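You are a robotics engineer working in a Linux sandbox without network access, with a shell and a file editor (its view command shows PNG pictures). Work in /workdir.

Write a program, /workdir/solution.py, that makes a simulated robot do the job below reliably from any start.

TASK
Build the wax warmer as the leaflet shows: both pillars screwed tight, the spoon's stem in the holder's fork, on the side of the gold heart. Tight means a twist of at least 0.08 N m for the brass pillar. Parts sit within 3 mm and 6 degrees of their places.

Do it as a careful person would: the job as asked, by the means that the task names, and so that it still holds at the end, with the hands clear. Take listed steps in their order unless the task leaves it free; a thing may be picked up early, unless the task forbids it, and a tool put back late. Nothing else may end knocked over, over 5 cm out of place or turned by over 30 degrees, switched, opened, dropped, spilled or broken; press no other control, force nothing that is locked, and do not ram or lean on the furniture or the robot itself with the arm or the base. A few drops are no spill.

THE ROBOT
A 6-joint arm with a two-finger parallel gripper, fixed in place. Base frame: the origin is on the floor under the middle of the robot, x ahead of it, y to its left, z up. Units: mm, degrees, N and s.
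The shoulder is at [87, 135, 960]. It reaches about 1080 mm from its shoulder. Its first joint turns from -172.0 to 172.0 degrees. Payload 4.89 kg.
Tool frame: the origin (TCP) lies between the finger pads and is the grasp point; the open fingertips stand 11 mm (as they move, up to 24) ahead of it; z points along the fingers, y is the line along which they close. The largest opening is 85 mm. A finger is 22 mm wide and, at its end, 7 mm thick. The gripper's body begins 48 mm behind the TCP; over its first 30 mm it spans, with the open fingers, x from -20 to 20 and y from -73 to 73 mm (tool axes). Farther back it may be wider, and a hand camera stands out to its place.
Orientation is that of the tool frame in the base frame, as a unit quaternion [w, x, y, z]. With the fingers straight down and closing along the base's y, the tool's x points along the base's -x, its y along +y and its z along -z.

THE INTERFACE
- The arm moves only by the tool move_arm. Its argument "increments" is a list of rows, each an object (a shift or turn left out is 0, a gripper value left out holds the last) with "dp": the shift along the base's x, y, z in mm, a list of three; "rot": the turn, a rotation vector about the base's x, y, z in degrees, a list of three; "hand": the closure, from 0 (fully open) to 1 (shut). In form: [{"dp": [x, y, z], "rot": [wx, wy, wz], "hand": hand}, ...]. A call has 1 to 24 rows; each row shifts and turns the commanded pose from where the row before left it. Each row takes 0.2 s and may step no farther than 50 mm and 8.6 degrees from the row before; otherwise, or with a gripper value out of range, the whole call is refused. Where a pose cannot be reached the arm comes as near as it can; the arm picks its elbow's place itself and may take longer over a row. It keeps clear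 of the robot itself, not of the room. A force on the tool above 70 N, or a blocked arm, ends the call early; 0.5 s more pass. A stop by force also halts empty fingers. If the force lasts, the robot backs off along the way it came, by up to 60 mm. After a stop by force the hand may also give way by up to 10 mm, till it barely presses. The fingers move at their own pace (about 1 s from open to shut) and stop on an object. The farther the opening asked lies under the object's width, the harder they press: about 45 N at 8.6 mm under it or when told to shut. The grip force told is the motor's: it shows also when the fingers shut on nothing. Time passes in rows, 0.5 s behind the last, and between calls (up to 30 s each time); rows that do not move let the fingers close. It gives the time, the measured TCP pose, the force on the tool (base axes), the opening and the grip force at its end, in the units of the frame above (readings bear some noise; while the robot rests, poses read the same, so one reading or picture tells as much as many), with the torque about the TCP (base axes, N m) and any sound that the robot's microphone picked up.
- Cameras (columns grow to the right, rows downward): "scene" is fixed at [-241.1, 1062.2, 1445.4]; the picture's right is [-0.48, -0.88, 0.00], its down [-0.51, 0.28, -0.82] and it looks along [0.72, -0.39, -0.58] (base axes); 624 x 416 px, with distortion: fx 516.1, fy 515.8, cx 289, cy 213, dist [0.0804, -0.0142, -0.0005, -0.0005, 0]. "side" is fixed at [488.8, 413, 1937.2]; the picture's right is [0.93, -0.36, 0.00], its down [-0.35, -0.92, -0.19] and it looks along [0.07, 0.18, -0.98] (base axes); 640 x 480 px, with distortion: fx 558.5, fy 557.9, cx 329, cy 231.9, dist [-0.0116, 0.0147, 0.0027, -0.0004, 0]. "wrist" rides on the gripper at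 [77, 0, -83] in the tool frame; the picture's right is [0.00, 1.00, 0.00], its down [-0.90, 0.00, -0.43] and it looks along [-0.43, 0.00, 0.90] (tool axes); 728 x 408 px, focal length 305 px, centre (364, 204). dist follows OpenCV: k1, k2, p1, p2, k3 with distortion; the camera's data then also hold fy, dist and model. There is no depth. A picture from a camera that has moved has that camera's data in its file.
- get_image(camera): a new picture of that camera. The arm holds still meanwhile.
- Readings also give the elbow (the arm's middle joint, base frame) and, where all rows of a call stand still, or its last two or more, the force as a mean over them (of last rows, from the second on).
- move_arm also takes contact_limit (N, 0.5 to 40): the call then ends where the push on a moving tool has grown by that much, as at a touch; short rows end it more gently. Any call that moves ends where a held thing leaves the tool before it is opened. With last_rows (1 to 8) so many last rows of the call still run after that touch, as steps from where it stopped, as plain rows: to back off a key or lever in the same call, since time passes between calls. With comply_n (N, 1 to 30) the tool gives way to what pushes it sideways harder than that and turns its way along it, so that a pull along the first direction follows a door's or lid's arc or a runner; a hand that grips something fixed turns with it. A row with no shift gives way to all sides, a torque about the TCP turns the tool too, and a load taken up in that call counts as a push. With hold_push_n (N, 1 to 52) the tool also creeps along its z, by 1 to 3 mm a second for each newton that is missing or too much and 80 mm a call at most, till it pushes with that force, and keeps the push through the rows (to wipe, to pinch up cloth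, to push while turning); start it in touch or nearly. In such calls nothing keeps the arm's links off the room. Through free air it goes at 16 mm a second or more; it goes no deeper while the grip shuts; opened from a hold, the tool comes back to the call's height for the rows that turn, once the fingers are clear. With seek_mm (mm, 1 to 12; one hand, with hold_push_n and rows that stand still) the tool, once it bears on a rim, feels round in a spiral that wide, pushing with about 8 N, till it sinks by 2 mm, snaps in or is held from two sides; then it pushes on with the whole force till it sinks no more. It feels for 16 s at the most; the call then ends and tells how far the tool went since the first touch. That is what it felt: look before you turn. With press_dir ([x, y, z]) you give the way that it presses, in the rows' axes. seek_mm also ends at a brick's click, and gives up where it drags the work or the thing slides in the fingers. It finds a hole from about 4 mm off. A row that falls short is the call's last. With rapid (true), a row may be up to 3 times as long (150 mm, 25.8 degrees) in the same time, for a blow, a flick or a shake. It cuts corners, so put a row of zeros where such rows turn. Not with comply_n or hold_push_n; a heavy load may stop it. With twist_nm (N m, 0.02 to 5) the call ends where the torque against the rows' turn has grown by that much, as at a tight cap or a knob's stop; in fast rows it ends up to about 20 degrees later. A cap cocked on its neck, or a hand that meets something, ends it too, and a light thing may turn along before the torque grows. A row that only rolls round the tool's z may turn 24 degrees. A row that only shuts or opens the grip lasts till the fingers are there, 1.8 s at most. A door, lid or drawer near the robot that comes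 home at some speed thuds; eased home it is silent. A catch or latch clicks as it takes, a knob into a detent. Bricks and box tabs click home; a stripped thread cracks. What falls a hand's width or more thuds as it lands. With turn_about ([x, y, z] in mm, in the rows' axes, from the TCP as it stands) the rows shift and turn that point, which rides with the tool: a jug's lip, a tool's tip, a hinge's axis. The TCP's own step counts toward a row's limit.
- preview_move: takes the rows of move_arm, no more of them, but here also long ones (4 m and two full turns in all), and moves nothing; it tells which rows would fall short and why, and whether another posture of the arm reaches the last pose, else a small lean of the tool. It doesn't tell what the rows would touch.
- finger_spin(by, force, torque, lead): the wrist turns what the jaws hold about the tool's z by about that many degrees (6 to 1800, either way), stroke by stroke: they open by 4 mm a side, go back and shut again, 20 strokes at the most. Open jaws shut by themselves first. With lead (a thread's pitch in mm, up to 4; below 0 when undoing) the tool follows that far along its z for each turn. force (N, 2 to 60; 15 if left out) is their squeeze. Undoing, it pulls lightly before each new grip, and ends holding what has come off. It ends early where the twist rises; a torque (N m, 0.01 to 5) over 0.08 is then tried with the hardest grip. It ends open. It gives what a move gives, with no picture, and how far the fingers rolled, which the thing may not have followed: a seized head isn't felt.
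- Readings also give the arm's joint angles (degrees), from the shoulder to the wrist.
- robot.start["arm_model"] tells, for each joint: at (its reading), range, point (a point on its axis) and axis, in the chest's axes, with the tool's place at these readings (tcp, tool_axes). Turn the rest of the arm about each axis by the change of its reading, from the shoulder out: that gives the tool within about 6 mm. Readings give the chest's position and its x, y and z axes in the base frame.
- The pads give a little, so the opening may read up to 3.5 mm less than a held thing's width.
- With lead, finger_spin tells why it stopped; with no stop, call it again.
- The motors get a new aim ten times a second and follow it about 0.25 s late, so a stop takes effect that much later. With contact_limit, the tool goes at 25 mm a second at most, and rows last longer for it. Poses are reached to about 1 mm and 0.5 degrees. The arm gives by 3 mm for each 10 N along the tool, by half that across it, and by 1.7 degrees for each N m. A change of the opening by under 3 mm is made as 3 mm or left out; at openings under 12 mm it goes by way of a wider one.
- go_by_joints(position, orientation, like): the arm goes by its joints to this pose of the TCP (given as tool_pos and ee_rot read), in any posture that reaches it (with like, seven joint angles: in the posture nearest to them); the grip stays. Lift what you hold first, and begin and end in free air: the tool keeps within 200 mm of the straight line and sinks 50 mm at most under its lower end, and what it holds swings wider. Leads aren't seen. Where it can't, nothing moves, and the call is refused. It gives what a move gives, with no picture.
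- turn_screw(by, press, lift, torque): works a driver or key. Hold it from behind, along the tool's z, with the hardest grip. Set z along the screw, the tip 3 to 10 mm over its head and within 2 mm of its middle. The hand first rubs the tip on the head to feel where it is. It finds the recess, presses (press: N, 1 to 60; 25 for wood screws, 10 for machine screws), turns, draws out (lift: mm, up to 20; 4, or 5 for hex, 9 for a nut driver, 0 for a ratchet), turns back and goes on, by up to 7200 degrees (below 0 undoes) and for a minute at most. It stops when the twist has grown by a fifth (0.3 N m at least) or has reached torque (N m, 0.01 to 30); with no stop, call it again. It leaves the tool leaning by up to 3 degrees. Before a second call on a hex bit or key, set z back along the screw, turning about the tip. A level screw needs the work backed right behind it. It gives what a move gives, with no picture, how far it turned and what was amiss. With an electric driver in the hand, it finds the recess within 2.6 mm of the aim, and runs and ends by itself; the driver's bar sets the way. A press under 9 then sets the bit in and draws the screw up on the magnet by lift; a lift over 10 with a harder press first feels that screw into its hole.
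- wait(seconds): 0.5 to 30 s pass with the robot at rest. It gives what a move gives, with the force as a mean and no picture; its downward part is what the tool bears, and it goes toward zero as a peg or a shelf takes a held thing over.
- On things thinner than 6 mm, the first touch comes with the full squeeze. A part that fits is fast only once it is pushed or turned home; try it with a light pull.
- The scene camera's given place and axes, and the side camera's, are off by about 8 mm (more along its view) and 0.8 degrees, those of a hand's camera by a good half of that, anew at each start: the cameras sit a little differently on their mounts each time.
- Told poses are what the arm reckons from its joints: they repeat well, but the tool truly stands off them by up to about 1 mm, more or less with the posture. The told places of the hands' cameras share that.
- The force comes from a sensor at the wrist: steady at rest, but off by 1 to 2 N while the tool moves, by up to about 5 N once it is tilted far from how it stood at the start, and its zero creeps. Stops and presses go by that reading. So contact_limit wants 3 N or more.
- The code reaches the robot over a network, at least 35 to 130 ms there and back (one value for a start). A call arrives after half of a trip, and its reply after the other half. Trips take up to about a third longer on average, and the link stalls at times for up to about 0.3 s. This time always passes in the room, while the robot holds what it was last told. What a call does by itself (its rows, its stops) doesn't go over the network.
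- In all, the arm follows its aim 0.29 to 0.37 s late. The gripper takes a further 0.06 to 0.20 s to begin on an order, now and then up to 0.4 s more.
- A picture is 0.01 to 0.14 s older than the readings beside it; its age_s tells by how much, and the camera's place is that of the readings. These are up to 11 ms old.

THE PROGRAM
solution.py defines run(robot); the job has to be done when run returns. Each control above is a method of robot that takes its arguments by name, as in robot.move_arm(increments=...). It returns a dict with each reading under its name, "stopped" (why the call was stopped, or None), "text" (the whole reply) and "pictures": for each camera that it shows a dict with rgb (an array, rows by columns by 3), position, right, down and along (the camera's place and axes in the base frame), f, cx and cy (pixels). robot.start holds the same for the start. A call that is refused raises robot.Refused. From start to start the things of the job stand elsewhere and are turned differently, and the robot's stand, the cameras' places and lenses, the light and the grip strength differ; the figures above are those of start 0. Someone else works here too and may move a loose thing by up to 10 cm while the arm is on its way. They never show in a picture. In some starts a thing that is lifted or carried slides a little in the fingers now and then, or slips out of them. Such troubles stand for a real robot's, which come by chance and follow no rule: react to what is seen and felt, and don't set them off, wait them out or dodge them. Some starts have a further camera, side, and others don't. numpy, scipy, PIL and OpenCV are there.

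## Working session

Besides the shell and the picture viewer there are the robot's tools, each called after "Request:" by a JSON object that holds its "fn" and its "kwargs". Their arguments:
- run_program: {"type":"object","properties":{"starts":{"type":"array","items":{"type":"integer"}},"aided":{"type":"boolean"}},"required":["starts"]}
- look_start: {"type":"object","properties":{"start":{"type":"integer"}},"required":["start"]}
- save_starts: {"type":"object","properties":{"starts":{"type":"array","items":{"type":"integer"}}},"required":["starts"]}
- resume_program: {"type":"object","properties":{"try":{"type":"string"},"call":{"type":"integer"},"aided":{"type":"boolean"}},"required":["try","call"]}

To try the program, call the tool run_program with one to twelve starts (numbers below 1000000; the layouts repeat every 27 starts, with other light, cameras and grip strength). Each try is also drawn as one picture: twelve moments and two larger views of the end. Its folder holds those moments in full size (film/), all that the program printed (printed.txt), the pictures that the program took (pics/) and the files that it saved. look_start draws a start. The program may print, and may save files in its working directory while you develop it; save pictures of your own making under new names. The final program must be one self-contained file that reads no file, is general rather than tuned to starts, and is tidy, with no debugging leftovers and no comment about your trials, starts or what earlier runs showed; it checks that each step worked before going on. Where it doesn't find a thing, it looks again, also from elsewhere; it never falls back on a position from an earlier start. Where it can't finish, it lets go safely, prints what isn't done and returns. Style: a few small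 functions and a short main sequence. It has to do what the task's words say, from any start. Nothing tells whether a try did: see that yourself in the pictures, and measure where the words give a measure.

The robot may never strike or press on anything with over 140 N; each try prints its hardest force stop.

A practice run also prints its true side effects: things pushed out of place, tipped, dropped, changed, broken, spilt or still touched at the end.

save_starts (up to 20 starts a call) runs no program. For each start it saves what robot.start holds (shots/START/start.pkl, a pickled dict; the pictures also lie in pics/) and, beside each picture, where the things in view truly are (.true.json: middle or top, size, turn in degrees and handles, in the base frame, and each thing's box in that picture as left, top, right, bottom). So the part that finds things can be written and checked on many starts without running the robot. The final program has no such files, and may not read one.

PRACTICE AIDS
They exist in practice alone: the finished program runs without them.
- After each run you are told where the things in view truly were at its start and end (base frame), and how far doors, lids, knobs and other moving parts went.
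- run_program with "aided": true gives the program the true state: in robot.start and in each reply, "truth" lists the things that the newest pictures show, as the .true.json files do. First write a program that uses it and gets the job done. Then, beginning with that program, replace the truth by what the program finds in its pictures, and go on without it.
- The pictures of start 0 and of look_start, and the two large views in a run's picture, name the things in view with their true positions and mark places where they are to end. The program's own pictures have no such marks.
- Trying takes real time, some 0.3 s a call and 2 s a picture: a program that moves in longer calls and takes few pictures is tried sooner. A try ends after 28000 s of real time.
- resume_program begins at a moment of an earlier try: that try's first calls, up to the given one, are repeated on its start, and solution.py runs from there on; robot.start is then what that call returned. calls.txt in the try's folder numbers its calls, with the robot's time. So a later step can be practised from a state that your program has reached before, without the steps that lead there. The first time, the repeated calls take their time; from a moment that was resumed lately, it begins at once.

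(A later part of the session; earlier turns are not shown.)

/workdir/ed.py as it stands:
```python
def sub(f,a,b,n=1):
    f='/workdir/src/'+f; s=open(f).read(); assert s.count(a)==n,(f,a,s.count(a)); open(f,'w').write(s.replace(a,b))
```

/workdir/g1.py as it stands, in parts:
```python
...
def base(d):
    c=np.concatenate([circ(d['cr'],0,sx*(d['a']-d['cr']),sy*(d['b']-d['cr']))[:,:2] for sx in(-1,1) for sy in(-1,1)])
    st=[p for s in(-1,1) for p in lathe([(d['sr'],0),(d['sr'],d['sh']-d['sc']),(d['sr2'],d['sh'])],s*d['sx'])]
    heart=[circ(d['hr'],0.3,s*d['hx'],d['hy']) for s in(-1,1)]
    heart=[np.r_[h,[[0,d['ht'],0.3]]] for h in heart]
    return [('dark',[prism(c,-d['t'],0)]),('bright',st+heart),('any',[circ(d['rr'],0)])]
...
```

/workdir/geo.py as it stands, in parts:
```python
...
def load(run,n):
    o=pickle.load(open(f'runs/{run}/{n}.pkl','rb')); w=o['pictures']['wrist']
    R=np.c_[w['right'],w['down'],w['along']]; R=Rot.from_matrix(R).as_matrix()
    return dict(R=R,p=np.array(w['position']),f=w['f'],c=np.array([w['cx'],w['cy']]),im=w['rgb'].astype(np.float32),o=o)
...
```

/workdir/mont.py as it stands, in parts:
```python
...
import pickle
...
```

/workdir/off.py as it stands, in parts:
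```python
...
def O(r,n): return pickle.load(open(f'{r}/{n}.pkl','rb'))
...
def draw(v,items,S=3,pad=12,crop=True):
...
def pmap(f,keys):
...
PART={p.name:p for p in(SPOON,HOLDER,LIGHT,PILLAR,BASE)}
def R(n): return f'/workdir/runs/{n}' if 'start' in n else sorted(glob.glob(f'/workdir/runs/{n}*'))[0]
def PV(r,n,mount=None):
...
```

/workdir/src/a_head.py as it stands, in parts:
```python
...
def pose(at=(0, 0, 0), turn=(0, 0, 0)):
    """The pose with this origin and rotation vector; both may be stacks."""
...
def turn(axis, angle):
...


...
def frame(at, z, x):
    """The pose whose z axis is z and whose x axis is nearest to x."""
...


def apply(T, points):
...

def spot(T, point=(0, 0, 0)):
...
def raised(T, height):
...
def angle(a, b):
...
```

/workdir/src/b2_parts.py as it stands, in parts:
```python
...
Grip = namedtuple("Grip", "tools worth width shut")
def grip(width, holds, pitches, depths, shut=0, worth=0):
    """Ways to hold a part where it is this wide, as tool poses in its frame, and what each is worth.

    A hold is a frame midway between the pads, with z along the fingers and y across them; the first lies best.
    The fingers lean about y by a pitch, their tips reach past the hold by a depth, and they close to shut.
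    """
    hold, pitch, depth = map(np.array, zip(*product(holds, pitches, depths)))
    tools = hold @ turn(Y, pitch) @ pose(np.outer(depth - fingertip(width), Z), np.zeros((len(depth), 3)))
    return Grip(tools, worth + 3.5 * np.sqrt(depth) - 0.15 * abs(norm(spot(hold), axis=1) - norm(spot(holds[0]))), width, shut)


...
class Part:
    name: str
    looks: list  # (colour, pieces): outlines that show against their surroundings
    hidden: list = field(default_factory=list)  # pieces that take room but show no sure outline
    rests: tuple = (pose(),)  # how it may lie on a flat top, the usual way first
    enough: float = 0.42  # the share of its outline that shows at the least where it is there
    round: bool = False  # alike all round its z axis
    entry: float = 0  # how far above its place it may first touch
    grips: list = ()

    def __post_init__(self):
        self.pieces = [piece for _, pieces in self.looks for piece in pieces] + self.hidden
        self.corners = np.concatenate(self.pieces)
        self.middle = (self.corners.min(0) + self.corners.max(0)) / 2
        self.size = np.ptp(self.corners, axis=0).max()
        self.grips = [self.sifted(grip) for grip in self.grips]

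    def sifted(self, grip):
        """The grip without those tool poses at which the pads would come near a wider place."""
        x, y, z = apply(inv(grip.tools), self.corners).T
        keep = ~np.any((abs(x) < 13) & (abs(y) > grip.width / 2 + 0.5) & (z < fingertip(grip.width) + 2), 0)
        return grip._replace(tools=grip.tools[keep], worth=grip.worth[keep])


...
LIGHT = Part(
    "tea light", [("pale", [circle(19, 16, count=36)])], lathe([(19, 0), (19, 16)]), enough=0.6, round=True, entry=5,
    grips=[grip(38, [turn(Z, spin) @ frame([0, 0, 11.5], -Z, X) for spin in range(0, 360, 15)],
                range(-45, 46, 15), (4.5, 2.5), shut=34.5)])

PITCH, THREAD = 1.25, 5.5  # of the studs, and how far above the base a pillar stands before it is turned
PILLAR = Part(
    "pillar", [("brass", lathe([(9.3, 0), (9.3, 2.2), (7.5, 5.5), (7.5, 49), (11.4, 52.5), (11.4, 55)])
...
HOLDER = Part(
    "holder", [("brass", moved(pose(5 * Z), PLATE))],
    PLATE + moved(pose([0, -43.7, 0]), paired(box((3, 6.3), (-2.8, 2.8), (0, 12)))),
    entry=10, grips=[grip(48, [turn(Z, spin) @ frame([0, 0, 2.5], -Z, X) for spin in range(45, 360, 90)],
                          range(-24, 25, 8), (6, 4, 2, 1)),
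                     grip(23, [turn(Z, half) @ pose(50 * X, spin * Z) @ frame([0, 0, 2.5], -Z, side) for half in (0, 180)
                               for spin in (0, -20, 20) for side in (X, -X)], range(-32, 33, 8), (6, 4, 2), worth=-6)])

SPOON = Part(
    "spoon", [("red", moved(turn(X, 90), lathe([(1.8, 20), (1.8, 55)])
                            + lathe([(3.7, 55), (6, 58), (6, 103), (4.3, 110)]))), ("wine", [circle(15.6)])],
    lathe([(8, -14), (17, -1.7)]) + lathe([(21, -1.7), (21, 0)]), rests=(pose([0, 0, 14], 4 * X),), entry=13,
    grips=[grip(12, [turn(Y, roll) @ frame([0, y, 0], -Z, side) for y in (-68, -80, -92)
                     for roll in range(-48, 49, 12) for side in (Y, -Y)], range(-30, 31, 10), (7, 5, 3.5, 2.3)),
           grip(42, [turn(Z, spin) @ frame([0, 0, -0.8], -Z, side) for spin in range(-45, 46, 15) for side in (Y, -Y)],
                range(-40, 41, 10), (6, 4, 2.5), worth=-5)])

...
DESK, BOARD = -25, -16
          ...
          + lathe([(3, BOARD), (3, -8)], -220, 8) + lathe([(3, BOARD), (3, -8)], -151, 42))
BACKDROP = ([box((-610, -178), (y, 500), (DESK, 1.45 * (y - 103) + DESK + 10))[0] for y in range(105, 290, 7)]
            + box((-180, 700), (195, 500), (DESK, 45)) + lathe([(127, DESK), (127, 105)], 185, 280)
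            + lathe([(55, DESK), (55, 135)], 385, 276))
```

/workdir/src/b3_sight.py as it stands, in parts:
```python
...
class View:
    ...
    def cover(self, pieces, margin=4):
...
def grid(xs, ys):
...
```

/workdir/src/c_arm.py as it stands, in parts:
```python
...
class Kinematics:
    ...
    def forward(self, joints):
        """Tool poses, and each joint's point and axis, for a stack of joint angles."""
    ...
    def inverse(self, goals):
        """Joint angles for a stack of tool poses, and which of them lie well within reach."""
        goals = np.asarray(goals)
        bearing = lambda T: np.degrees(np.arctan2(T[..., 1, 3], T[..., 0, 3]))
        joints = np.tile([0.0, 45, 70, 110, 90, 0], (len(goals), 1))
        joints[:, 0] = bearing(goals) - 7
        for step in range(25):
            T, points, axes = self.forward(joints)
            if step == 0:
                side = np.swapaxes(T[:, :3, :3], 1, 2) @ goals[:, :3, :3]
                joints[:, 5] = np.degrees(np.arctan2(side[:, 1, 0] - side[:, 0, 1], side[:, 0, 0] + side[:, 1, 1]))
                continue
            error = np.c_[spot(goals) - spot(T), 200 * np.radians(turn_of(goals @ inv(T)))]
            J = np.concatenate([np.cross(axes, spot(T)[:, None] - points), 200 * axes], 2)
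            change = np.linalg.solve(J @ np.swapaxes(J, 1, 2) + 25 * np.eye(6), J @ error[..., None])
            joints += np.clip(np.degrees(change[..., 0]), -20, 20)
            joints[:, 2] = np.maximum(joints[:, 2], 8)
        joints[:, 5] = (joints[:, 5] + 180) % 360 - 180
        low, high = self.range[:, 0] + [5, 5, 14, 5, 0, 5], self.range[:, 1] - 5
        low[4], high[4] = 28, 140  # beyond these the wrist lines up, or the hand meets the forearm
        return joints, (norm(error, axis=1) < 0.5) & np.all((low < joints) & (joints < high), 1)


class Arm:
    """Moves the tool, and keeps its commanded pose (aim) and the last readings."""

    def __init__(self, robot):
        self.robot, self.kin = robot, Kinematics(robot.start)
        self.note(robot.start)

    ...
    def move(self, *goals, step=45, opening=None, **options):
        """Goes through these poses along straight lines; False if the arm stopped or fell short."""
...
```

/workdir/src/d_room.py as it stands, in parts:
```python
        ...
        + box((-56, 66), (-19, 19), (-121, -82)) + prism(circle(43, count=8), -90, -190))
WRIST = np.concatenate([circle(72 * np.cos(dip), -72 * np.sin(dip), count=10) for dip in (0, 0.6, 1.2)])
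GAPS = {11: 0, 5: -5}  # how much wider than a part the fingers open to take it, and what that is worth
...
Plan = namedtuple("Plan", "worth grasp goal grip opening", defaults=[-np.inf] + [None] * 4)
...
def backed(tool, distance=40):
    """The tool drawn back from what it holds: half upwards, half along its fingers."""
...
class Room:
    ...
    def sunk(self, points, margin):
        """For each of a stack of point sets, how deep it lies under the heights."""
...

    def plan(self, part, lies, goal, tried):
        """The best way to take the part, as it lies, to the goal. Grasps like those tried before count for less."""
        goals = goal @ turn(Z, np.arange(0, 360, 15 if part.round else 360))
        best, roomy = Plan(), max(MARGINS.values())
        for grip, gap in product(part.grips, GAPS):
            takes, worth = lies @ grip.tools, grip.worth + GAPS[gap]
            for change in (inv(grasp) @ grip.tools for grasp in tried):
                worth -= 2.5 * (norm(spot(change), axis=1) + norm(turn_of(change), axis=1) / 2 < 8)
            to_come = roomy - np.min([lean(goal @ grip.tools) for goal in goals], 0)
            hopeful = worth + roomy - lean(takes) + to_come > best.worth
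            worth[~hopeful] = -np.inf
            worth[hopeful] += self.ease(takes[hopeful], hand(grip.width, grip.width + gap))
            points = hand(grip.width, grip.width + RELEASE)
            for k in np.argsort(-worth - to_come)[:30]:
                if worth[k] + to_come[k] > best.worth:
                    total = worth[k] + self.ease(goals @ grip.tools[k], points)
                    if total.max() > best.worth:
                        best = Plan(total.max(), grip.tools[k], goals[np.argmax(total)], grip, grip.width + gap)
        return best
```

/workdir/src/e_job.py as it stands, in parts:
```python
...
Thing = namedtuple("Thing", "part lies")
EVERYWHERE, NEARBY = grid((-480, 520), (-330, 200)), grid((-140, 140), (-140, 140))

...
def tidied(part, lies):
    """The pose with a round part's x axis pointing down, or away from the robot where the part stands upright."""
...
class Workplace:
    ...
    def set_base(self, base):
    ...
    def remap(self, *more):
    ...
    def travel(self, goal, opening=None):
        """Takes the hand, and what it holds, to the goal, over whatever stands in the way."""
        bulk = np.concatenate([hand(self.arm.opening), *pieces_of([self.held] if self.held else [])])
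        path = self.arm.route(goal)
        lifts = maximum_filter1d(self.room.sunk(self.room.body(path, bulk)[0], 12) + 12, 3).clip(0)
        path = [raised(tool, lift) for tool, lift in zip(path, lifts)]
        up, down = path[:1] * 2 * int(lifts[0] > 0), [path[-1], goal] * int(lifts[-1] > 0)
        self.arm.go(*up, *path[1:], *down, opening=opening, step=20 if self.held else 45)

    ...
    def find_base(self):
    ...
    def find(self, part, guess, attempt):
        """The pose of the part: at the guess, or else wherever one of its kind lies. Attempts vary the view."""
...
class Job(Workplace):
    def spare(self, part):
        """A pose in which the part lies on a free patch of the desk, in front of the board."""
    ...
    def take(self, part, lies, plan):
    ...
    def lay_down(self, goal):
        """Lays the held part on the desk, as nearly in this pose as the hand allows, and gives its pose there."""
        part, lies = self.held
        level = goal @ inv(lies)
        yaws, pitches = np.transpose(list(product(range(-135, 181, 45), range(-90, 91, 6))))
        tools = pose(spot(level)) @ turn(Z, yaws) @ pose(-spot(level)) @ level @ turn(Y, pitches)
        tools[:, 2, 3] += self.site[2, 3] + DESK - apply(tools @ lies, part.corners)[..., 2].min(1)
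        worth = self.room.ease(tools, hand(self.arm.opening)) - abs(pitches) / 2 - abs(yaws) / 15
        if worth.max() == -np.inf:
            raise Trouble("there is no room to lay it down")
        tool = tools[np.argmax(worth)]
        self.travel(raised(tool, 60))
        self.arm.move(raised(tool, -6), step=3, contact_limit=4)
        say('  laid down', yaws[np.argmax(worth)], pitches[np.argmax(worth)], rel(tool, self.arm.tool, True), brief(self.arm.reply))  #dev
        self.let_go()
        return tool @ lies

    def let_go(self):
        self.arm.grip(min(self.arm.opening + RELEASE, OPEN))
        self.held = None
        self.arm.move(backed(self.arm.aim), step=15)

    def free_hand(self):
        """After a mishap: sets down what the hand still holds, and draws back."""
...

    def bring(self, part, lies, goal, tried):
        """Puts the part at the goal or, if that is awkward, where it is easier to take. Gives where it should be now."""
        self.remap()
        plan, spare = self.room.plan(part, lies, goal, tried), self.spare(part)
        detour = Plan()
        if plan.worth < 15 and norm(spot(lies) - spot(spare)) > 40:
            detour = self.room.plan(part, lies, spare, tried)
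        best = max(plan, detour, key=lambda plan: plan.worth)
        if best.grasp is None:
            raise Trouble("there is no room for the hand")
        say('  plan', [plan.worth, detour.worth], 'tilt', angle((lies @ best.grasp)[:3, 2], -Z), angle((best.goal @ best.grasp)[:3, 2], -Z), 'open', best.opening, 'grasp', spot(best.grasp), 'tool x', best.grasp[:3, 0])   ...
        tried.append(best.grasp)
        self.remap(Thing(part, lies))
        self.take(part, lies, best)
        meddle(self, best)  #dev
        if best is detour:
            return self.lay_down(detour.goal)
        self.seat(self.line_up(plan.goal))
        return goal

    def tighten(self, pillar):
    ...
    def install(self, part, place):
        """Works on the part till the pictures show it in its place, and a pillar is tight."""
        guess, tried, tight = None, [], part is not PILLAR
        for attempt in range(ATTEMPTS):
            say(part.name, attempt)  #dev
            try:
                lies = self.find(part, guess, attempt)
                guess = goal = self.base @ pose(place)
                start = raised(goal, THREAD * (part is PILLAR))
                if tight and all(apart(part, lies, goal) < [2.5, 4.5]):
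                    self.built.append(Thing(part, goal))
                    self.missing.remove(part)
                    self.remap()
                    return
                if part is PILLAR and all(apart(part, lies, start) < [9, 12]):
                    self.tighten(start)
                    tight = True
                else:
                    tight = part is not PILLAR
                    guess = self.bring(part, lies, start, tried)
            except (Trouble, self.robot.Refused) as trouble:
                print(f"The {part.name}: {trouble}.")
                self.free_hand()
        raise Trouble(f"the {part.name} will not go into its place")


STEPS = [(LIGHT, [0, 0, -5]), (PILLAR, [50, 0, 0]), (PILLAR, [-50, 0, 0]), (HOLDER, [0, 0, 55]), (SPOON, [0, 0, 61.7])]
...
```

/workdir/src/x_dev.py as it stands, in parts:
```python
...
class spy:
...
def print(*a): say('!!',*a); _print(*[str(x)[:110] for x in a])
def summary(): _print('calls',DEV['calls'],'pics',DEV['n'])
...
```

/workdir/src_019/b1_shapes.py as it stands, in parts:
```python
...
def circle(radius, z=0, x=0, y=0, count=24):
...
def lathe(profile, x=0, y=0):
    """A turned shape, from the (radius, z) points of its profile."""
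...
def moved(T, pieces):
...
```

```bash
cd /workdir; cp -r src src_022; cat > t24.py <<'E'
from off import *
class FR:
    def __init__(s,n): s.start=pickle.load(open(f'shots/{n}/start.pkl','rb'))
def jobat(r,n):
    o=O(R(r),f'p{n}'); j=Job(FR(int(r.split('start')[1])),[]); j.set_base(o['base']); j.loose=[Thing(PART[a],T) for a,T in o['loose']]; j.built=[Thing(PART[a],T) for a,T in o['built']]; j.remap(); return j
def f(r):
    j=jobat(r,14); out=[]; allp=list(j.loose); used=[]
    for part,place in STEPS:
        c=[t for t in j.loose if t.part is part]
        if not c: out.append('?'); continue
        t=min(c,key=lambda t:norm(spot(t.lies)-spot(j.base))); j.loose=[x for x in j.loose if x is not t]; j.remap()
        lies=tidied(*t); lies[2,3]+=max(0,j.site[2,3]+DESK-apply(lies,part.corners)[:,2].min())
        g=raised(j.base@pose(place),THREAD*(part is PILLAR)); p=j.room.plan(part,lies,g,[])
        if p.grasp is None: out.append('none')
        else:
            T=np.array([lies@p.grasp,p.goal@p.grasp]); q=j.arm.kin.inverse(T)[0]; z=j.arm.kin.forward(q)[1][:,3:5,2].min()-750
            out.append('%.0f'%p.worth+(' (%.0f/%.0f z%.0f q3 %.0f q5 %.0f)'%(*angle(T[:,:3,2],-Z),z,q[:,2].min(),q[1,4]) if part is PILLAR else ''))
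        j.built.append(Thing(part,j.base@pose(place)))
    return r[9:]+': '+' | '.join(out)
if __name__=='__main__':
    rs=[os.path.basename(d) for d in sorted(glob.glob('runs/02[012]_start*')) if os.path.exists(d+'/p14.pkl') and '021_start18' not in d]
    print('\n'.join(pmap(f,rs)))
E
time python3 t24.py > v/before.txt; python3 - <<'E'
from ed import sub
sub('d_room.py','WRIST = np.concatenate([circle(72 * np.cos(dip), -72 * np.sin(dip), count=10) for dip in (0, 0.6, 1.2)])','WRIST = np.concatenate([circle(radius, z, count=10) for radius, z in ((90, 0), (80, -60), (45, -110))])')
sub('c_arm.py','[5, 5, 14, 5, 0, 5]','[5, 5, 26, 5, 0, 5]')
E
python3 t24.py > v/after.txt; paste -d'\n' v/before.txt v/after.txt
```

```text
13: 29 | 22 (28/60 z123 q3 73 q5 138) | 23 (29/60 z119 q3 35 q5 136) | 28 | 11
13: 29 | 22 (28/60 z123 q3 73 q5 138) | 23 (29/60 z119 q3 35 q5 136) | 28 | none
6: 29 | 16 (17/70 z79 q3 81 q5 32) | 22 (27/60 z112 q3 24 q5 128) | 24 | 10
6: 29 | 16 (17/70 z224 q3 39 q5 28) | 11 (29/60 z145 q3 32 q5 134) | 24 | none
14: 27 | 23 (26/60 z120 q3 21 q5 135) | none | 24 | 29
14: 27 | 21 (27/60 z114 q3 36 q5 128) | none | 24 | 29
15: 29 | 19 (33/70 z197 q3 41 q5 33) | 21 (24/60 z119 q3 51 q5 134) | 22 | 24
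15: 29 | 19 (33/70 z197 q3 41 q5 33) | 21 (24/60 z119 q3 51 q5 134) | 22 | 24
16: none | 25 (22/60 z111 q3 71 q5 128) | 16 (22/60 z137 q3 71 q5 127) | 28 | 26
16: none | 25 (22/60 z116 q3 71 q5 46) | 16 (22/60 z137 q3 71 q5 127) | 28 | 26
17: 29 | 21 (19/70 z235 q3 37 q5 43) | 22 (28/60 z115 q3 77 q5 132) | 22 | 30
17: 29 | 21 (19/70 z235 q3 37 q5 43) | 22 (28/60 z115 q3 77 q5 132) | 22 | 30
19: 29 | 22 (27/60 z118 q3 42 q5 135) | none | 24 | 28
19: 29 | 22 (27/60 z118 q3 42 q5 135) | none | 24 | 28
20: 29 | 5 (35/70 z219 q3 39 q5 33) | 24 (27/60 z110 q3 74 q5 128) | none | 30
20: 29 | 5 (35/70 z219 q3 39 q5 33) | 24 (27/60 z110 q3 74 q5 128) | none | 30
21: 28 | 23 (28/50 z219 q3 73 q5 140) | 22 (28/50 z201 q3 64 q5 138) | 24 | 17
21: 28 | 23 (28/50 z219 q3 73 q5 140) | 22 (28/50 z201 q3 64 q5 138) | 24 | 17
22: 29 | 19 (29/70 z212 q3 56 q5 29) | 20 (39/60 z113 q3 63 q5 130) | 21 | 29
22: 29 | 19 (29/70 z212 q3 56 q5 29) | 20 (39/60 z113 q3 63 q5 130) | 21 | 29
23: none | 8 (20/70 z216 q3 24 q5 30) | 19 (23/70 z69 q3 72 q5 137) | 30 | 30
23: none | none | 14 (27/60 z149 q3 72 q5 137) | 30 | 30
24: 27 | 22 (28/60 z124 q3 73 q5 138) | 21 (26/60 z122 q3 38 q5 136) | 20 | 27
24: 27 | 22 (28/60 z124 q3 73 q5 138) | 21 (26/60 z122 q3 38 q5 136) | 20 | 27
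25: 29 | 22 (28/60 z271 q3 34 q5 60) | 23 (39/50 z287 q3 46 q5 59) | 26 | 22
25: 29 | 22 (28/60 z112 q3 97 q5 127) | 23 (39/50 z287 q3 46 q5 59) | 26 | 22
18: 29 | 20 (17/70 z76 q3 81 q5 33) | 24 (26/60 z118 q3 35 q5 135) | 26 | none
18: 29 | 17 (27/60 z144 q3 76 q5 135) | 24 (26/60 z118 q3 35 q5 135) | 26 | none
26: 29 | 25 (24/50 z212 q3 71 q5 139) | 23 (25/60 z253 q3 25 q5 139) | 28 | 28
26: 29 | 25 (24/50 z212 q3 71 q5 139) | 21 (25/60 z115 q3 40 q5 132) | 28 | 28
5: 27 | 23 (26/60 z114 q3 65 q5 131) | 25 (35/50 z194 q3 76 q5 140) | 26 | 26
5: none | 23 (26/60 z114 q3 65 q5 131) | 25 (35/50 z194 q3 76 q5 140) | 26 | 26
9: 28 | 24 (26/60 z119 q3 96 q5 136) | 21 (23/60 z120 q3 76 q5 136) | 25 | 23
9: 27 | 24 (26/60 z119 q3 96 q5 136) | 21 (23/60 z120 q3 76 q5 136) | 25 | 23
real	0m19.740s
user	0m31.790s
sys	0m1.181s
```

```bash
cd /workdir; python3 - <<'E'
from ed import sub
sub('c_arm.py','[5, 5, 26, 5, 0, 5]','[5, 5, 14, 5, 0, 5]')
sub('c_arm.py','''        return joints, (norm(error, axis=1) < 0.5) & np.all((low < joints) & (joints < high), 1)
''','''        return joints, (norm(error, axis=1) < 0.5) & np.all((low < joints) & (joints < high), 1)

    def drawn_in(self, tools):
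        """The tool poses, brought a little nearer where the arm would have to stretch out fully."""
        tools = np.array(tools)
        for _ in range(5):
            tools[self.inverse(tools)[0][:, 2] < 15, :2, 3] *= 0.995
        return tools
''')
sub('e_job.py','path = [raised(tool, lift) for tool, lift in zip(path, lifts)]','path = list(self.arm.kin.drawn_in([raised(tool, lift) for tool, lift in zip(path, lifts)]))')
sub('e_job.py','self.arm.move(backed(self.arm.aim), step=15)','self.arm.move(*self.arm.kin.drawn_in([backed(self.arm.aim)]), step=15)')
sub('e_job.py','''                self.free_hand()
''','''                with suppress(Trouble, self.robot.Refused):
                    self.free_hand()
''')
s=open('src/b2_parts.py').read()
i=s.index('BACKDROP =')
s=s[:i]+'''BACKDROP = ([box((-610, -178), (y, 400), [1.4 * (y - 112)])[0] for y in range(105, 290, 7)]  # leaflet
            + box((-157, 15), (199, 400), (0, 31)) + box((-146, 6), (210, 400), (0, 43))  # note tray
            + lathe([(127, 0), (127, 60)], 185, 281) + lathe([(110, 0), (110, 105)], 185, 281)  # carousel
            + lathe([(55, 0), (55, 135)], 385, 276) + box((440, 700), (195, 400), (0, 45))  # pens, tape
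            + box((-610, 700), (345, 500), (0, 150)))

'''
open('src/b2_parts.py','w').write(s)
a=s.index('PILLAR = Part(');b=s.index('PLATE =')
s=s[:a]+'''CROSSWISE = [grip(width, [turn(Z, roll) @ frame([0, 0, z], X, side)
                          for z in heights for roll in range(-42, 43, 7) for side in (Z, -Z)],
                  range(-40, 41, 10), (7.5, 6, 4.5, 3), worth=worth)
             for width, heights, worth in ((15, (27, 21, 34, 15, 40), 0), (22.8, (53,), -7))]
ENDWISE = grip(65, [frame([0, y, 32.5], X, side) for y in (0, -6, 6) for side in (Y, -Y)],
               range(-40, 41, 8), (7, 5), worth=-12)
PILLAR = Part(
    "pillar", [("brass", lathe([(9.3, 0), (9.3, 2.2), (7.5, 5.5), (7.5, 49), (11.4, 52.5), (11.4, 55)])
                + lathe([(3.75, 55), (3.75, 63.3), (2.6, 65)]))],
    rests=(pose([-32, 0, 9.3], 87.7 * Y), pose()), round=True, entry=5, grips=[*CROSSWISE, ENDWISE])

'''+s[b:]
open('src/b2_parts.py','w').write(s)
sub('e_job.py','grid((-480, 520), (-330, 200))','grid((-480, 520), (-330, 260))')
E
python3 t24.py > v/after.txt; diff <(cut -c1-200 v/before.txt) v/after.txt | grep '^[<>]' | sort -k2,2 -s
cat > t25.py <<'E'
from t24 import *
def f(a):
    r,y=a; j=jobat(r,14); j.loose=[]; j.remap(); rng=np.random.default_rng(y); out=''
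    for x in range(-400,461,40):
        best=None
        for k in range(50):
            L=j.site@pose([x,y,DESK],rng.uniform(0,360)*Z)@PILLAR.rests[0]
            for d in range(0,150,2):
                T=j.site@pose([0,-d,0])@inv(j.site)@L
                if j.room.sunk(apply(raised(T,2),PILLAR.corners)[None],1)[0]<0: best=T; break
            if best is not None: break
        lies=tidied(PILLAR,best); p=j.room.plan(PILLAR,lies,j.spare(PILLAR),[])
        out+=' . ' if p.grasp is None else ' E ' if p.grip.width>60 else ' c '
    return '%-12s %4d'%(r,y)+out
print('\n'.join(pmap(f,[(r,y) for r in('022_start18','022_start26','022_start5','021_start23') for y in(240,200,170,130)])))
E
python3 t25.py
```

```text
< 16: none | 25 (22/60 z111 q3 71 q5 128) | 16 (22/60 z137 q3 71 q5 127) | 28 | 26
> 16: none | 25 (22/60 z116 q3 71 q5 46) | 16 (22/60 z137 q3 71 q5 127) | 28 | 26
< 18: 29 | 20 (17/70 z76 q3 81 q5 33) | 24 (26/60 z118 q3 35 q5 135) | 26 | none
> 18: 29 | 17 (27/60 z144 q3 76 q5 135) | 24 (26/60 z118 q3 35 q5 135) | 26 | none
< 20: 29 | 5 (35/70 z219 q3 39 q5 33) | 24 (27/60 z110 q3 74 q5 128) | none | 30
> 20: 29 | 18 (31/70 z217 q3 24 q5 28) | 24 (27/60 z110 q3 74 q5 128) | none | 30
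< 21: 28 | 23 (28/50 z219 q3 73 q5 140) | 22 (28/50 z201 q3 64 q5 138) | 24 | 17
> 21: 29 | 23 (28/50 z219 q3 73 q5 140) | 22 (28/50 z201 q3 64 q5 138) | 24 | 17
< 23: none | 8 (20/70 z216 q3 24 q5 30) | 19 (23/70 z69 q3 72 q5 137) | 30 | 30
> 23: none | 8 (20/70 z216 q3 24 q5 30) | 14 (27/60 z149 q3 72 q5 137) | 30 | 30
< 6: 29 | 16 (17/70 z79 q3 81 q5 32) | 22 (27/60 z112 q3 24 q5 128) | 24 | 10
> 6: 29 | 16 (17/70 z224 q3 39 q5 28) | 22 (27/60 z112 q3 24 q5 128) | 24 | 10multiprocessing.pool.RemoteTraceback: 
"""
Traceback (most recent call last):
  File "/workdir/t25.py", line 12, in f
    lies=tidied(PILLAR,best); p=j.room.plan(PILLAR,lies,j.spare(PILLAR),[])
  File "/workdir/src/e_job.py", line 14, in tidied
    return frame(spot(lies), lies[:3, 2], spot(lies) * [1, 1, 0] / 4000 - Z) if part.round else lies
                 ~~~~^^^^^^
  File "/workdir/src/a_head.py", line 48, in spot
    return T[..., :3, :3] @ np.asarray(point, float) + T[..., :3, 3]
           ~^^^^^^^^^^^^^
TypeError: 'NoneType' object is not subscriptable
"""

The above exception was the direct cause of the following exception:

Traceback (most recent call last):
  File "/workdir/t25.py", line 15, in <module>
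    print('\n'.join(pmap(f,[(r,y) for r in('022_start18','022_start26','022_start5','021_start23') for y in(240,200,170,130)])))
                    ~~~~^^^^^^^^^^^^^^^^^^^^^^^^^^^^^^^^^^^^^^^^^^^^^^^^^^^^^^^^^^^^^^^^^^^^^^^^^^^^^^^^^^^^^^^^^^^^^^^^^^^^^^
  File "/workdir/off.py", line 34, in pmap
    with mp.get_context('fork').Pool(2) as p: return p.map(f,list(keys),1)
                                                     ~~~~~^^^^^^^^^^^^^^^^
TypeError: 'NoneType' object is not subscriptable
```

```bash
cd /workdir; sed -i 's/for d in range(0,150,2):/for d in range(0,220,2):/; s/T=j.site@pose(\[0,-d,0\])@inv(j.site)@L/T=j.site@pose([0,-d,0])@inv(j.site)@L/' t25.py; sed -i "s/        lies=tidied(PILLAR,best);/        if best is None or d>y-105: out+='   '; continue\n        lies=tidied(PILLAR,best);/" t25.py; time python3 t25.py
```

```text
022_start18   240                   .  .  .  c  .  c  .  c  c  E  c  .  .  .  .  . 
022_start18   200                   .  c  .  c  c  c  .  c  c  E  c  c  .  .  .  . 
022_start18   170                   .  c  .  c  c  c  .  c  .  c  c  .  .  .  .  . 
022_start18   130                   .  c  c  c  c  c  c  c  E  c  c  c  c  E  .  . 
022_start26   240                   .  c  .  c  c  c  c  c  c  E  c  .  c  c  c  c 
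022_start26   200                   .  c  E  c  c  c  .  c  c  E  c  c  c  .  .  . 
022_start26   170                   .  c  c  c  c  c  E  c  E  c  c  E  c  c  c  E 
022_start26   130                   .  c  c  c  c  c  c  c  E  c  c  c  c  c  c  c 
022_start5    240                   .  c  .  c  c  c  c  c  c  E  c  .  c  c  c  c 
022_start5    200                   .  c  E  c  c  c  .  c  c  E  c  c  .  .  c  . 
022_start5    170                   .  c  c  c  c  c  E  c  E  c  c  E  c  c  c  E 
022_start5    130                   .  c  c  c  c  c  c  c  E  c  c  c  c  c  c  c 
021_start23   240                   .  .  .  c  .  c  .  c  c  E  .  .  .  c  c  . 
021_start23   200                   .  .  .  c  c  c  .  c  c  E  c  c  .  .  .  . 
021_start23   170                   .  c  .  c  c  .  .  c  .  c  c  .  .  .  .  . 
021_start23   130                   .  .  c  c  c  c  c  c  E  c  c  c  c  E  c  . 
real	1m37.305s
user	2m27.034s
sys	0m4.572s
```

```bash
cd /workdir
python3 - <<'E'
from ed import sub
sub('b2_parts.py','''    return Grip(tools, worth + 3.5 * np.sqrt(depth) - 0.15 * abs(norm(spot(hold), axis=1) - norm(spot(holds[0]))), width, shut)
''','''    astray = abs(norm(spot(hold), axis=1) - norm(spot(holds[0])))
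    return Grip(tools, worth + 3.5 * np.sqrt(depth) - 0.15 * astray, width, shut)


def steep(width, holds, shut=0):
    """Grips for turning a part over: from the side that a hold's x points to, as flat and low as may be."""
    return [grip(width, [raised(hold, rise) for hold in holds], [-pitch], [2], shut, worth=pitch - 2 * rise)
            for pitch in (50, 46, 42) for rise in (0, 1.5, 3, 4.5, 6, 7.5)]
''')
sub('b2_parts.py','''    grips: list = ()
''','''    grips: list = ()
    flips: list = ()  # grips for turning it over
''')
sub('b2_parts.py','''range(-45, 46, 15), (4.5, 2.5), shut=34.5)])''','''range(-45, 46, 15), (4.5, 2.5), shut=34.5)],
    flips=steep(38, [turn(Z, spin) @ frame([0, 0, 10], -Z, X) for spin in range(0, 360, 15)], shut=34.5))''')
sub('b2_parts.py','''range(-32, 33, 8), (6, 4, 2), worth=-6)])''','''range(-32, 33, 8), (6, 4, 2), worth=-6)],
    flips=steep(23, [frame([50 * side, 0, 4], -Z, side * X) for side in (1, -1)]))''')
sub('b2_parts.py','''range(-40, 41, 10), (6, 4, 2.5), worth=-5)])''','''range(-40, 41, 10), (6, 4, 2.5), worth=-5)],
    flips=steep(12, [turn(Y, roll) @ frame([0, -92, 0], -Z, -Y) for roll in range(-24, 25, 8)]))''')
sub('d_room.py','def plan(self, part, lies, goal, tried):','def plan(self, part, lies, goal, tried, grips=None):')
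sub('d_room.py','product(part.grips, GAPS)','product(grips or part.grips, GAPS)')
sub('e_job.py','''    def bring(self, part, lies, goal, tried):
        """Puts the part at the goal or, if that is awkward, where it is easier to take. Gives where it should be now."""
        self.remap()
        plan, spare = self.room.plan(part, lies, goal, tried), self.spare(part)
        detour = Plan()
''','''    def bring(self, part, lies, goal, tried, upturned):
        """Puts the part at the goal, or turns it over; if that is awkward, puts it where it is easier to take.

        Gives the pose in which it should now be.
        """
        self.remap()
        spare, detour = self.spare(part), Plan()
        plan = self.room.plan(part, lies, lies, tried, part.flips) if upturned else self.room.plan(part, lies, goal, tried)
''')
sub('e_job.py','''            return self.lay_down(detour.goal)
''','''            return self.lay_down(detour.goal)
        if upturned:
            return self.lay_down(spare @ turn(Y, 180))
''')
sub('e_job.py','range(-90, 91, 6)','range(-90, 91, 3)')
sub('e_job.py','guess = self.bring(part, lies, start, tried)','guess = self.bring(part, lies, start, tried, False)')
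E
./build.sh; cat >> solution.py <<'E'

def run(robot):
    robot = spy(robot)
    job = Job(robot, [part for part, _ in STEPS])
    job.find_base()
    for part in (SPOON, HOLDER, LIGHT):
        guess=None; flips=0
        for attempt in range(6):
            try:
                lies=job.find(part,guess,attempt)
                if flips==2: break
                guess=job.bring(part,lies,lies,[],True)
                if abs(guess[2,2])<.9: flips+=1; guess=None
            except Trouble as t:
                print(part.name,t)
                with suppress(Trouble): job.free_hand()
    summary()
E
```

```text
987 solution.py
```

Request:
{"fn": "run_program", "kwargs": {"starts": [1,7,12], "aided": true}}

```text
start 1: the program ran to its end; ended at 918 s after 610 calls; force stops 0; side effects: none; picture: runs/024_start1/film.png
truly, at the start (base frame, mm): tea light middle [659.0, 471.0, 767.0], turned 174.0 degrees; brass spoon holder middle [833.0, 444.0, 773.0], turned -45.0 degrees; copper melting spoon middle [940.0, 314.0, 763.0], turned 56.0 degrees; brass pillar middle [617.0, 614.0, 769.0], turned 110.0 degrees; brass pillar middle [574.0, 552.0, 768.0], turned -146.0 degrees
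truly, at the end (base frame, mm): tea light middle [588.0, 424.0, 769.0], turned -104.0 degrees; brass spoon holder middle [783.0, 492.0, 777.0], turned -44.0 degrees; copper melting spoon middle [620.0, 276.0, 759.0], turned 129.0 degrees; brass pillar middle [620.0, 616.0, 769.0], turned 30.0 degrees; brass pillar middle [572.0, 554.0, 768.0], turned 155.0 degrees; iron warmer base middle [704.0, 548.0, 772.0], turned -45.0 degrees; wax warmer board middle [704.0, 548.0, 762.0], turned -45.0 degrees; desk middle drawer middle [652.0, 493.0, 641.0], slid to 0.0 (shut 0.0, open 330.0); glitter jar middle [970.0, 553.0, 806.0], turned -45.0 degrees; ink dauber middle [947.0, 638.0, 809.0], turned -45.0 degrees
truly, parts that move: desk middle drawer slides from 0 (shut) to 330 (open) mm: 0 at the start, 0 to 0 on the way, 0 at the end; tool carousel turntable turns from 0 (shut) to 360 (open) degrees: -0 at the start, -0 to -0 on the way, -0 at the end; desk top right drawer slides from 0 (shut) to 330 (open) mm: 0 at the start, 0 to 0 on the way, 0 at the end; desk top left drawer slides from 0 (shut) to 330 (open) mm: 0 at the start, 0 to 0 on the way, 0 at the end
spoon it is nowhere to be seen
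spoon it is nowhere to be seen
spoon it is nowhere to be seen
spoon stopped in row 4: the held thing left the tool; the commanded pose is now the measured one
holder it is nowhere to be seen
holder the fingers did not close on it as they should
holder it is nowhere to be seen
holder it is nowhere to be seen
holder stopped in row 6: the held thing left the tool; the commanded pose is now the measured one
holder it is nowhere to be seen
tea light it is nowhere to be seen
tea light stopped in row 5: the held thing left the tool; the commanded pose is now the measured one
tea light it is nowhere to be seen
calls 610 pics 120

start 7: the program ran to its end; ended at 707 s after 482 calls; force stops 0; side effects: none; picture: runs/024_start7/film.png
truly, at the start (base frame, mm): tea light middle [480.0, 733.0, 767.0], turned -170.0 degrees; brass spoon holder middle [833.0, 444.0, 773.0], turned -45.0 degrees; copper melting spoon middle [893.0, 331.0, 764.0], turned 107.0 degrees; brass pillar middle [576.0, 744.0, 769.0], turned -57.0 degrees; brass pillar middle [496.0, 633.0, 768.0], turned -179.0 degrees
truly, at the end (base frame, mm): tea light middle [683.0, 329.0, 769.0], turned 136.0 degrees; brass spoon holder middle [842.0, 434.0, 773.0], turned -45.0 degrees; copper melting spoon middle [528.0, 380.0, 757.0], turned -59.0 degrees; brass pillar middle [576.0, 744.0, 769.0], turned -57.0 degrees; brass pillar middle [496.0, 633.0, 768.0], turned -179.0 degrees; iron warmer base middle [704.0, 548.0, 772.0], turned -45.0 degrees; wax warmer board middle [704.0, 548.0, 762.0], turned -45.0 degrees; desk middle drawer middle [652.0, 493.0, 641.0], slid to 0.0 (shut 0.0, open 330.0); glitter jar middle [970.0, 553.0, 806.0], turned -45.0 degrees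; ink dauber middle [947.0, 638.0, 809.0], turned -45.0 degrees; paint bottle middle [1055.0, 530.0, 828.0], turned -45.0 degrees
truly, parts that move: desk middle drawer slides from 0 (shut) to 330 (open) mm: 0 at the start, 0 to 0 on the way, 0 at the end; tool carousel turntable turns from 0 (shut) to 360 (open) degrees: -0 at the start, -0 to -0 on the way, -0 at the end; desk top left drawer slides from 0 (shut) to 330 (open) mm: 0 at the start, 0 to 0 on the way, 0 at the end; desk bottom left drawer slides from 0 (shut) to 330 (open) mm: 0 at the start, 0 to 0 on the way, 0 at the end
spoon it is nowhere to be seen
holder it is nowhere to be seen
holder the fingers did not close on it as they should
holder the fingers did not close on it as they should
holder it is nowhere to be seen
holder the fingers did not close on it as they should
holder the fingers did not close on it as they should
calls 482 pics 94

start 12: the program ran to its end; ended at 650 s after 479 calls; force stops 0; side effects: none; picture: runs/024_start12/film.png
truly, at the start (base frame, mm): tea light middle [281.0, 797.0, 767.0], turned 149.0 degrees; brass spoon holder middle [545.0, 435.0, 771.0], turned -163.0 degrees; copper melting spoon middle [674.0, 355.0, 762.0], turned 93.0 degrees; brass pillar middle [529.0, 727.0, 760.0], turned 27.0 degrees; brass pillar middle [341.0, 778.0, 769.0], turned 12.0 degrees
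truly, at the end (base frame, mm): tea light middle [415.0, 358.0, 758.0], turned -128.0 degrees; brass spoon holder middle [212.0, 575.0, 756.0], turned -46.0 degrees; copper melting spoon middle [275.0, 393.0, 757.0], turned 3.0 degrees; brass pillar middle [529.0, 727.0, 760.0], turned 27.0 degrees; brass pillar middle [341.0, 778.0, 769.0], turned 12.0 degrees; iron warmer base middle [456.0, 583.0, 772.0], turned -45.0 degrees; wax warmer board middle [456.0, 583.0, 762.0], turned -45.0 degrees; glitter jar middle [723.0, 588.0, 806.0], turned -45.0 degrees; ink dauber middle [700.0, 673.0, 809.0], turned -45.0 degrees; paint bottle middle [808.0, 566.0, 828.0], turned -45.0 degrees
truly, parts that move: tool carousel turntable turns from 0 (shut) to 360 (open) degrees: -0 at the start, -0 to -0 on the way, -0 at the end
spoon it is nowhere to be seen
holder the fingers did not close on it as they should
holder the fingers did not close on it as they should
holder the fingers did not close on it as they should
holder the fingers did not close on it as they should
holder the fingers did not close on it as they should
calls 479 pics 90
```

```bash
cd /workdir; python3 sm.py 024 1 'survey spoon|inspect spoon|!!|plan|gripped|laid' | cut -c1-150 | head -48
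```

```text
[52/p13]   survey spoon 0.94 e[ 1.  -0.1  0.1] tilt 12/13
[64/p16]   inspect spoon 0.94 e[ 1.  -0.4  0.8] tilt 12/13 d[290.6  -7.5  -1.1] r[ 13.    2.4 101. ]
[64/p16]   plan [ -inf 29.13] tilt 13.35 16.00 open 23 grasp [ -0.   -61.42  18.09] 
[71/p17]   gripped d[ 0.6 -0.3 -0.3] r[-0.2  0.2  0.1]  opening: 12.5 | 
[77/p17]   laid down 0 0 d[-0.7 -0.   0.6] r[ 0.  -0.3  0.1]  opening: 12.0 |  CONTACT
[92/p20]   inspect spoon 0.92 e[ 0.6 -0.7  1.1] tilt 4/4 d[ 143.4 -131.4  -10.6] r[ 3.9 -1.  -1.8]
[92/p20]   plan [59.19  -inf] tilt 45.95 45.95 open 23 grasp [  -0.   -106.89   18.03] 
[99/p21]   gripped d[-0.5  0.4 -0.3] r[-0.2 -0.1  0.1]  opening: 12.5 | 
[105/p21]   laid down 0 -75 d[ 0.   0.8 -2.3] r[-0.1 -0.1  0.1]  opening: 12.5 |  CONTACT
[120/p24]   survey spoon 0.41 e[116.8 143.4   7.2] tilt 6/4
[132/p27]   inspect spoon 0.32 e[116.8 143.6  10.1] tilt 2/4 d[165.2  19.5  -4.6] r[  1.7   2.  -75.7]
[132/p27] !! spoon it is nowhere to be seen
[148/p30]   survey spoon 0.73 e[-74.  462.2  -1.9] tilt 46/4
[160/p33]   inspect spoon 0.35 e[-77.5 477.  -17.2] tilt 62/4 d[-207.6  108.3  -26.2] r[-43.1 -55.2 -88. ]
[160/p33] !! spoon it is nowhere to be seen
[176/p36]   survey spoon 0.72 e[12.2 -3.  17.3] tilt 28/175
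[188/p39]   inspect spoon 0.32 e[14.8  7.1 -7.4] tilt 61/175 d[ 130.6 -267.4  -10.5] r[  86.8  -25.5 -153.3]
[188/p39] !! spoon it is nowhere to be seen
[204/p42]   survey spoon 0.68 e[ 0.7 -5.  -7.5] tilt 27/175
[216/p45]   inspect spoon 0.71 e[ 0.3 -0.7 -6.7] tilt 4/175 d[ 138.5 -197.   -22.8] r[-4.4 -0.5 -5.7]
[216/p45]   plan [67.39  -inf] tilt 41.68 41.68 open 23 grasp [  -0.   -108.     15.45] 
[223/p46]   gripped d[ 0.1 -0.4  0.1] r[-0.1 -0.1 -0.1]  opening: 12.5 | 
[225/p46] !! spoon the held thing left the tool
[241/p49]   survey spoon 0.49 e[-66.  109.6   3.6] tilt 1/13
[253/p52] !! holder it is nowhere to be seen
[269/p55]   survey spoon 0.60 e[ 8.3 -4.4  9.6] tilt 17/175
[281/p58]   plan [51.31  -inf] tilt 41.96 41.96 open 34 grasp [-64.68   0.    26.3 ] 
[288/p59]   gripped d[-1.4  0.9 -2.8] r[-0.5 -0.1  0.2]  opening: 0.0 | 
[288/p59] !! holder the fingers did not close on it as they should
[304/p62]   survey spoon 0.45 e[-64.8 110.7   4.5] tilt 4/13
[316/p65] !! holder it is nowhere to be seen
[332/p68]   survey spoon 0.49 e[-64.3 110.1   3.1] tilt 1/13
[332/p68] !! holder it is nowhere to be seen
[348/p71]   survey spoon 0.62 e[20.5  0.3 23.3] tilt 32/175
[360/p74]   plan [ -inf 25.48] tilt 3.43 0.00 open 59 grasp [-0.    0.   22.67] 
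[369/p75]   gripped d[0.4 0.7 0.2] r[ 0.  -0.1 -0.3]  opening: 47.2 | 
[373/p75] !! holder the held thing left the tool
[389/p78]   survey spoon 0.47 e[ 65.6 191.1  22.9] tilt 9/4
[401/p81] !! holder it is nowhere to be seen
[417/p84]   survey spoon 0.41 e[-116.7  158.1    4.4] tilt 6/13
[429/p87]   plan [69.07  -inf] tilt 49.62 49.62 open 49 grasp [-11.18  11.18  23.26] 
[436/p88]   gripped d[ 0.5  1.  -0.9] r[-0.1 -0.4  0.1]  opening: 37.6 | 
[442/p88]   laid down 0 -69 d[-0.2  1.1 -1.2] r[-0.3 -0.2 -0.1]  opening: 37.1 |  CONTACT
[457/p91]   survey spoon 0.68 e[ 2.3 -1.1 -4.6] tilt 8/175
[469/p94] !! tea light it is nowhere to be seen
[485/p97]   survey spoon 0.46 e[ 66.  191.3  21.7] tilt 10/4
[497/p100]   plan [71.64  -inf] tilt 40.72 40.72 open 49 grasp [-15.27   4.09  23.26] 
[506/p101]   gripped d[-0.2  0.9 -0.3] r[-0.1 -0.1  0.4]  opening: 37.6 | 
```

```bash
cd /workdir; cat > t22.py <<'E'
from off import *
ims=[]
for n,m in((23,25),(24,25),(28,31),(30,31)):
    v=PV('024_start1',n); o=O(R('024_start1'),f'p{m}'); v.cover(moved(o['site'],BACKDROP),1)
    ims.append(draw(v,[(PART[a],T) for a,T in o['loose']],1,crop=False))
cv2.imwrite('v/a.png',np.vstack([np.hstack(ims[:2]),np.hstack(ims[2:])]))
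E
python3 t22.py
```

```text
(no output)
```

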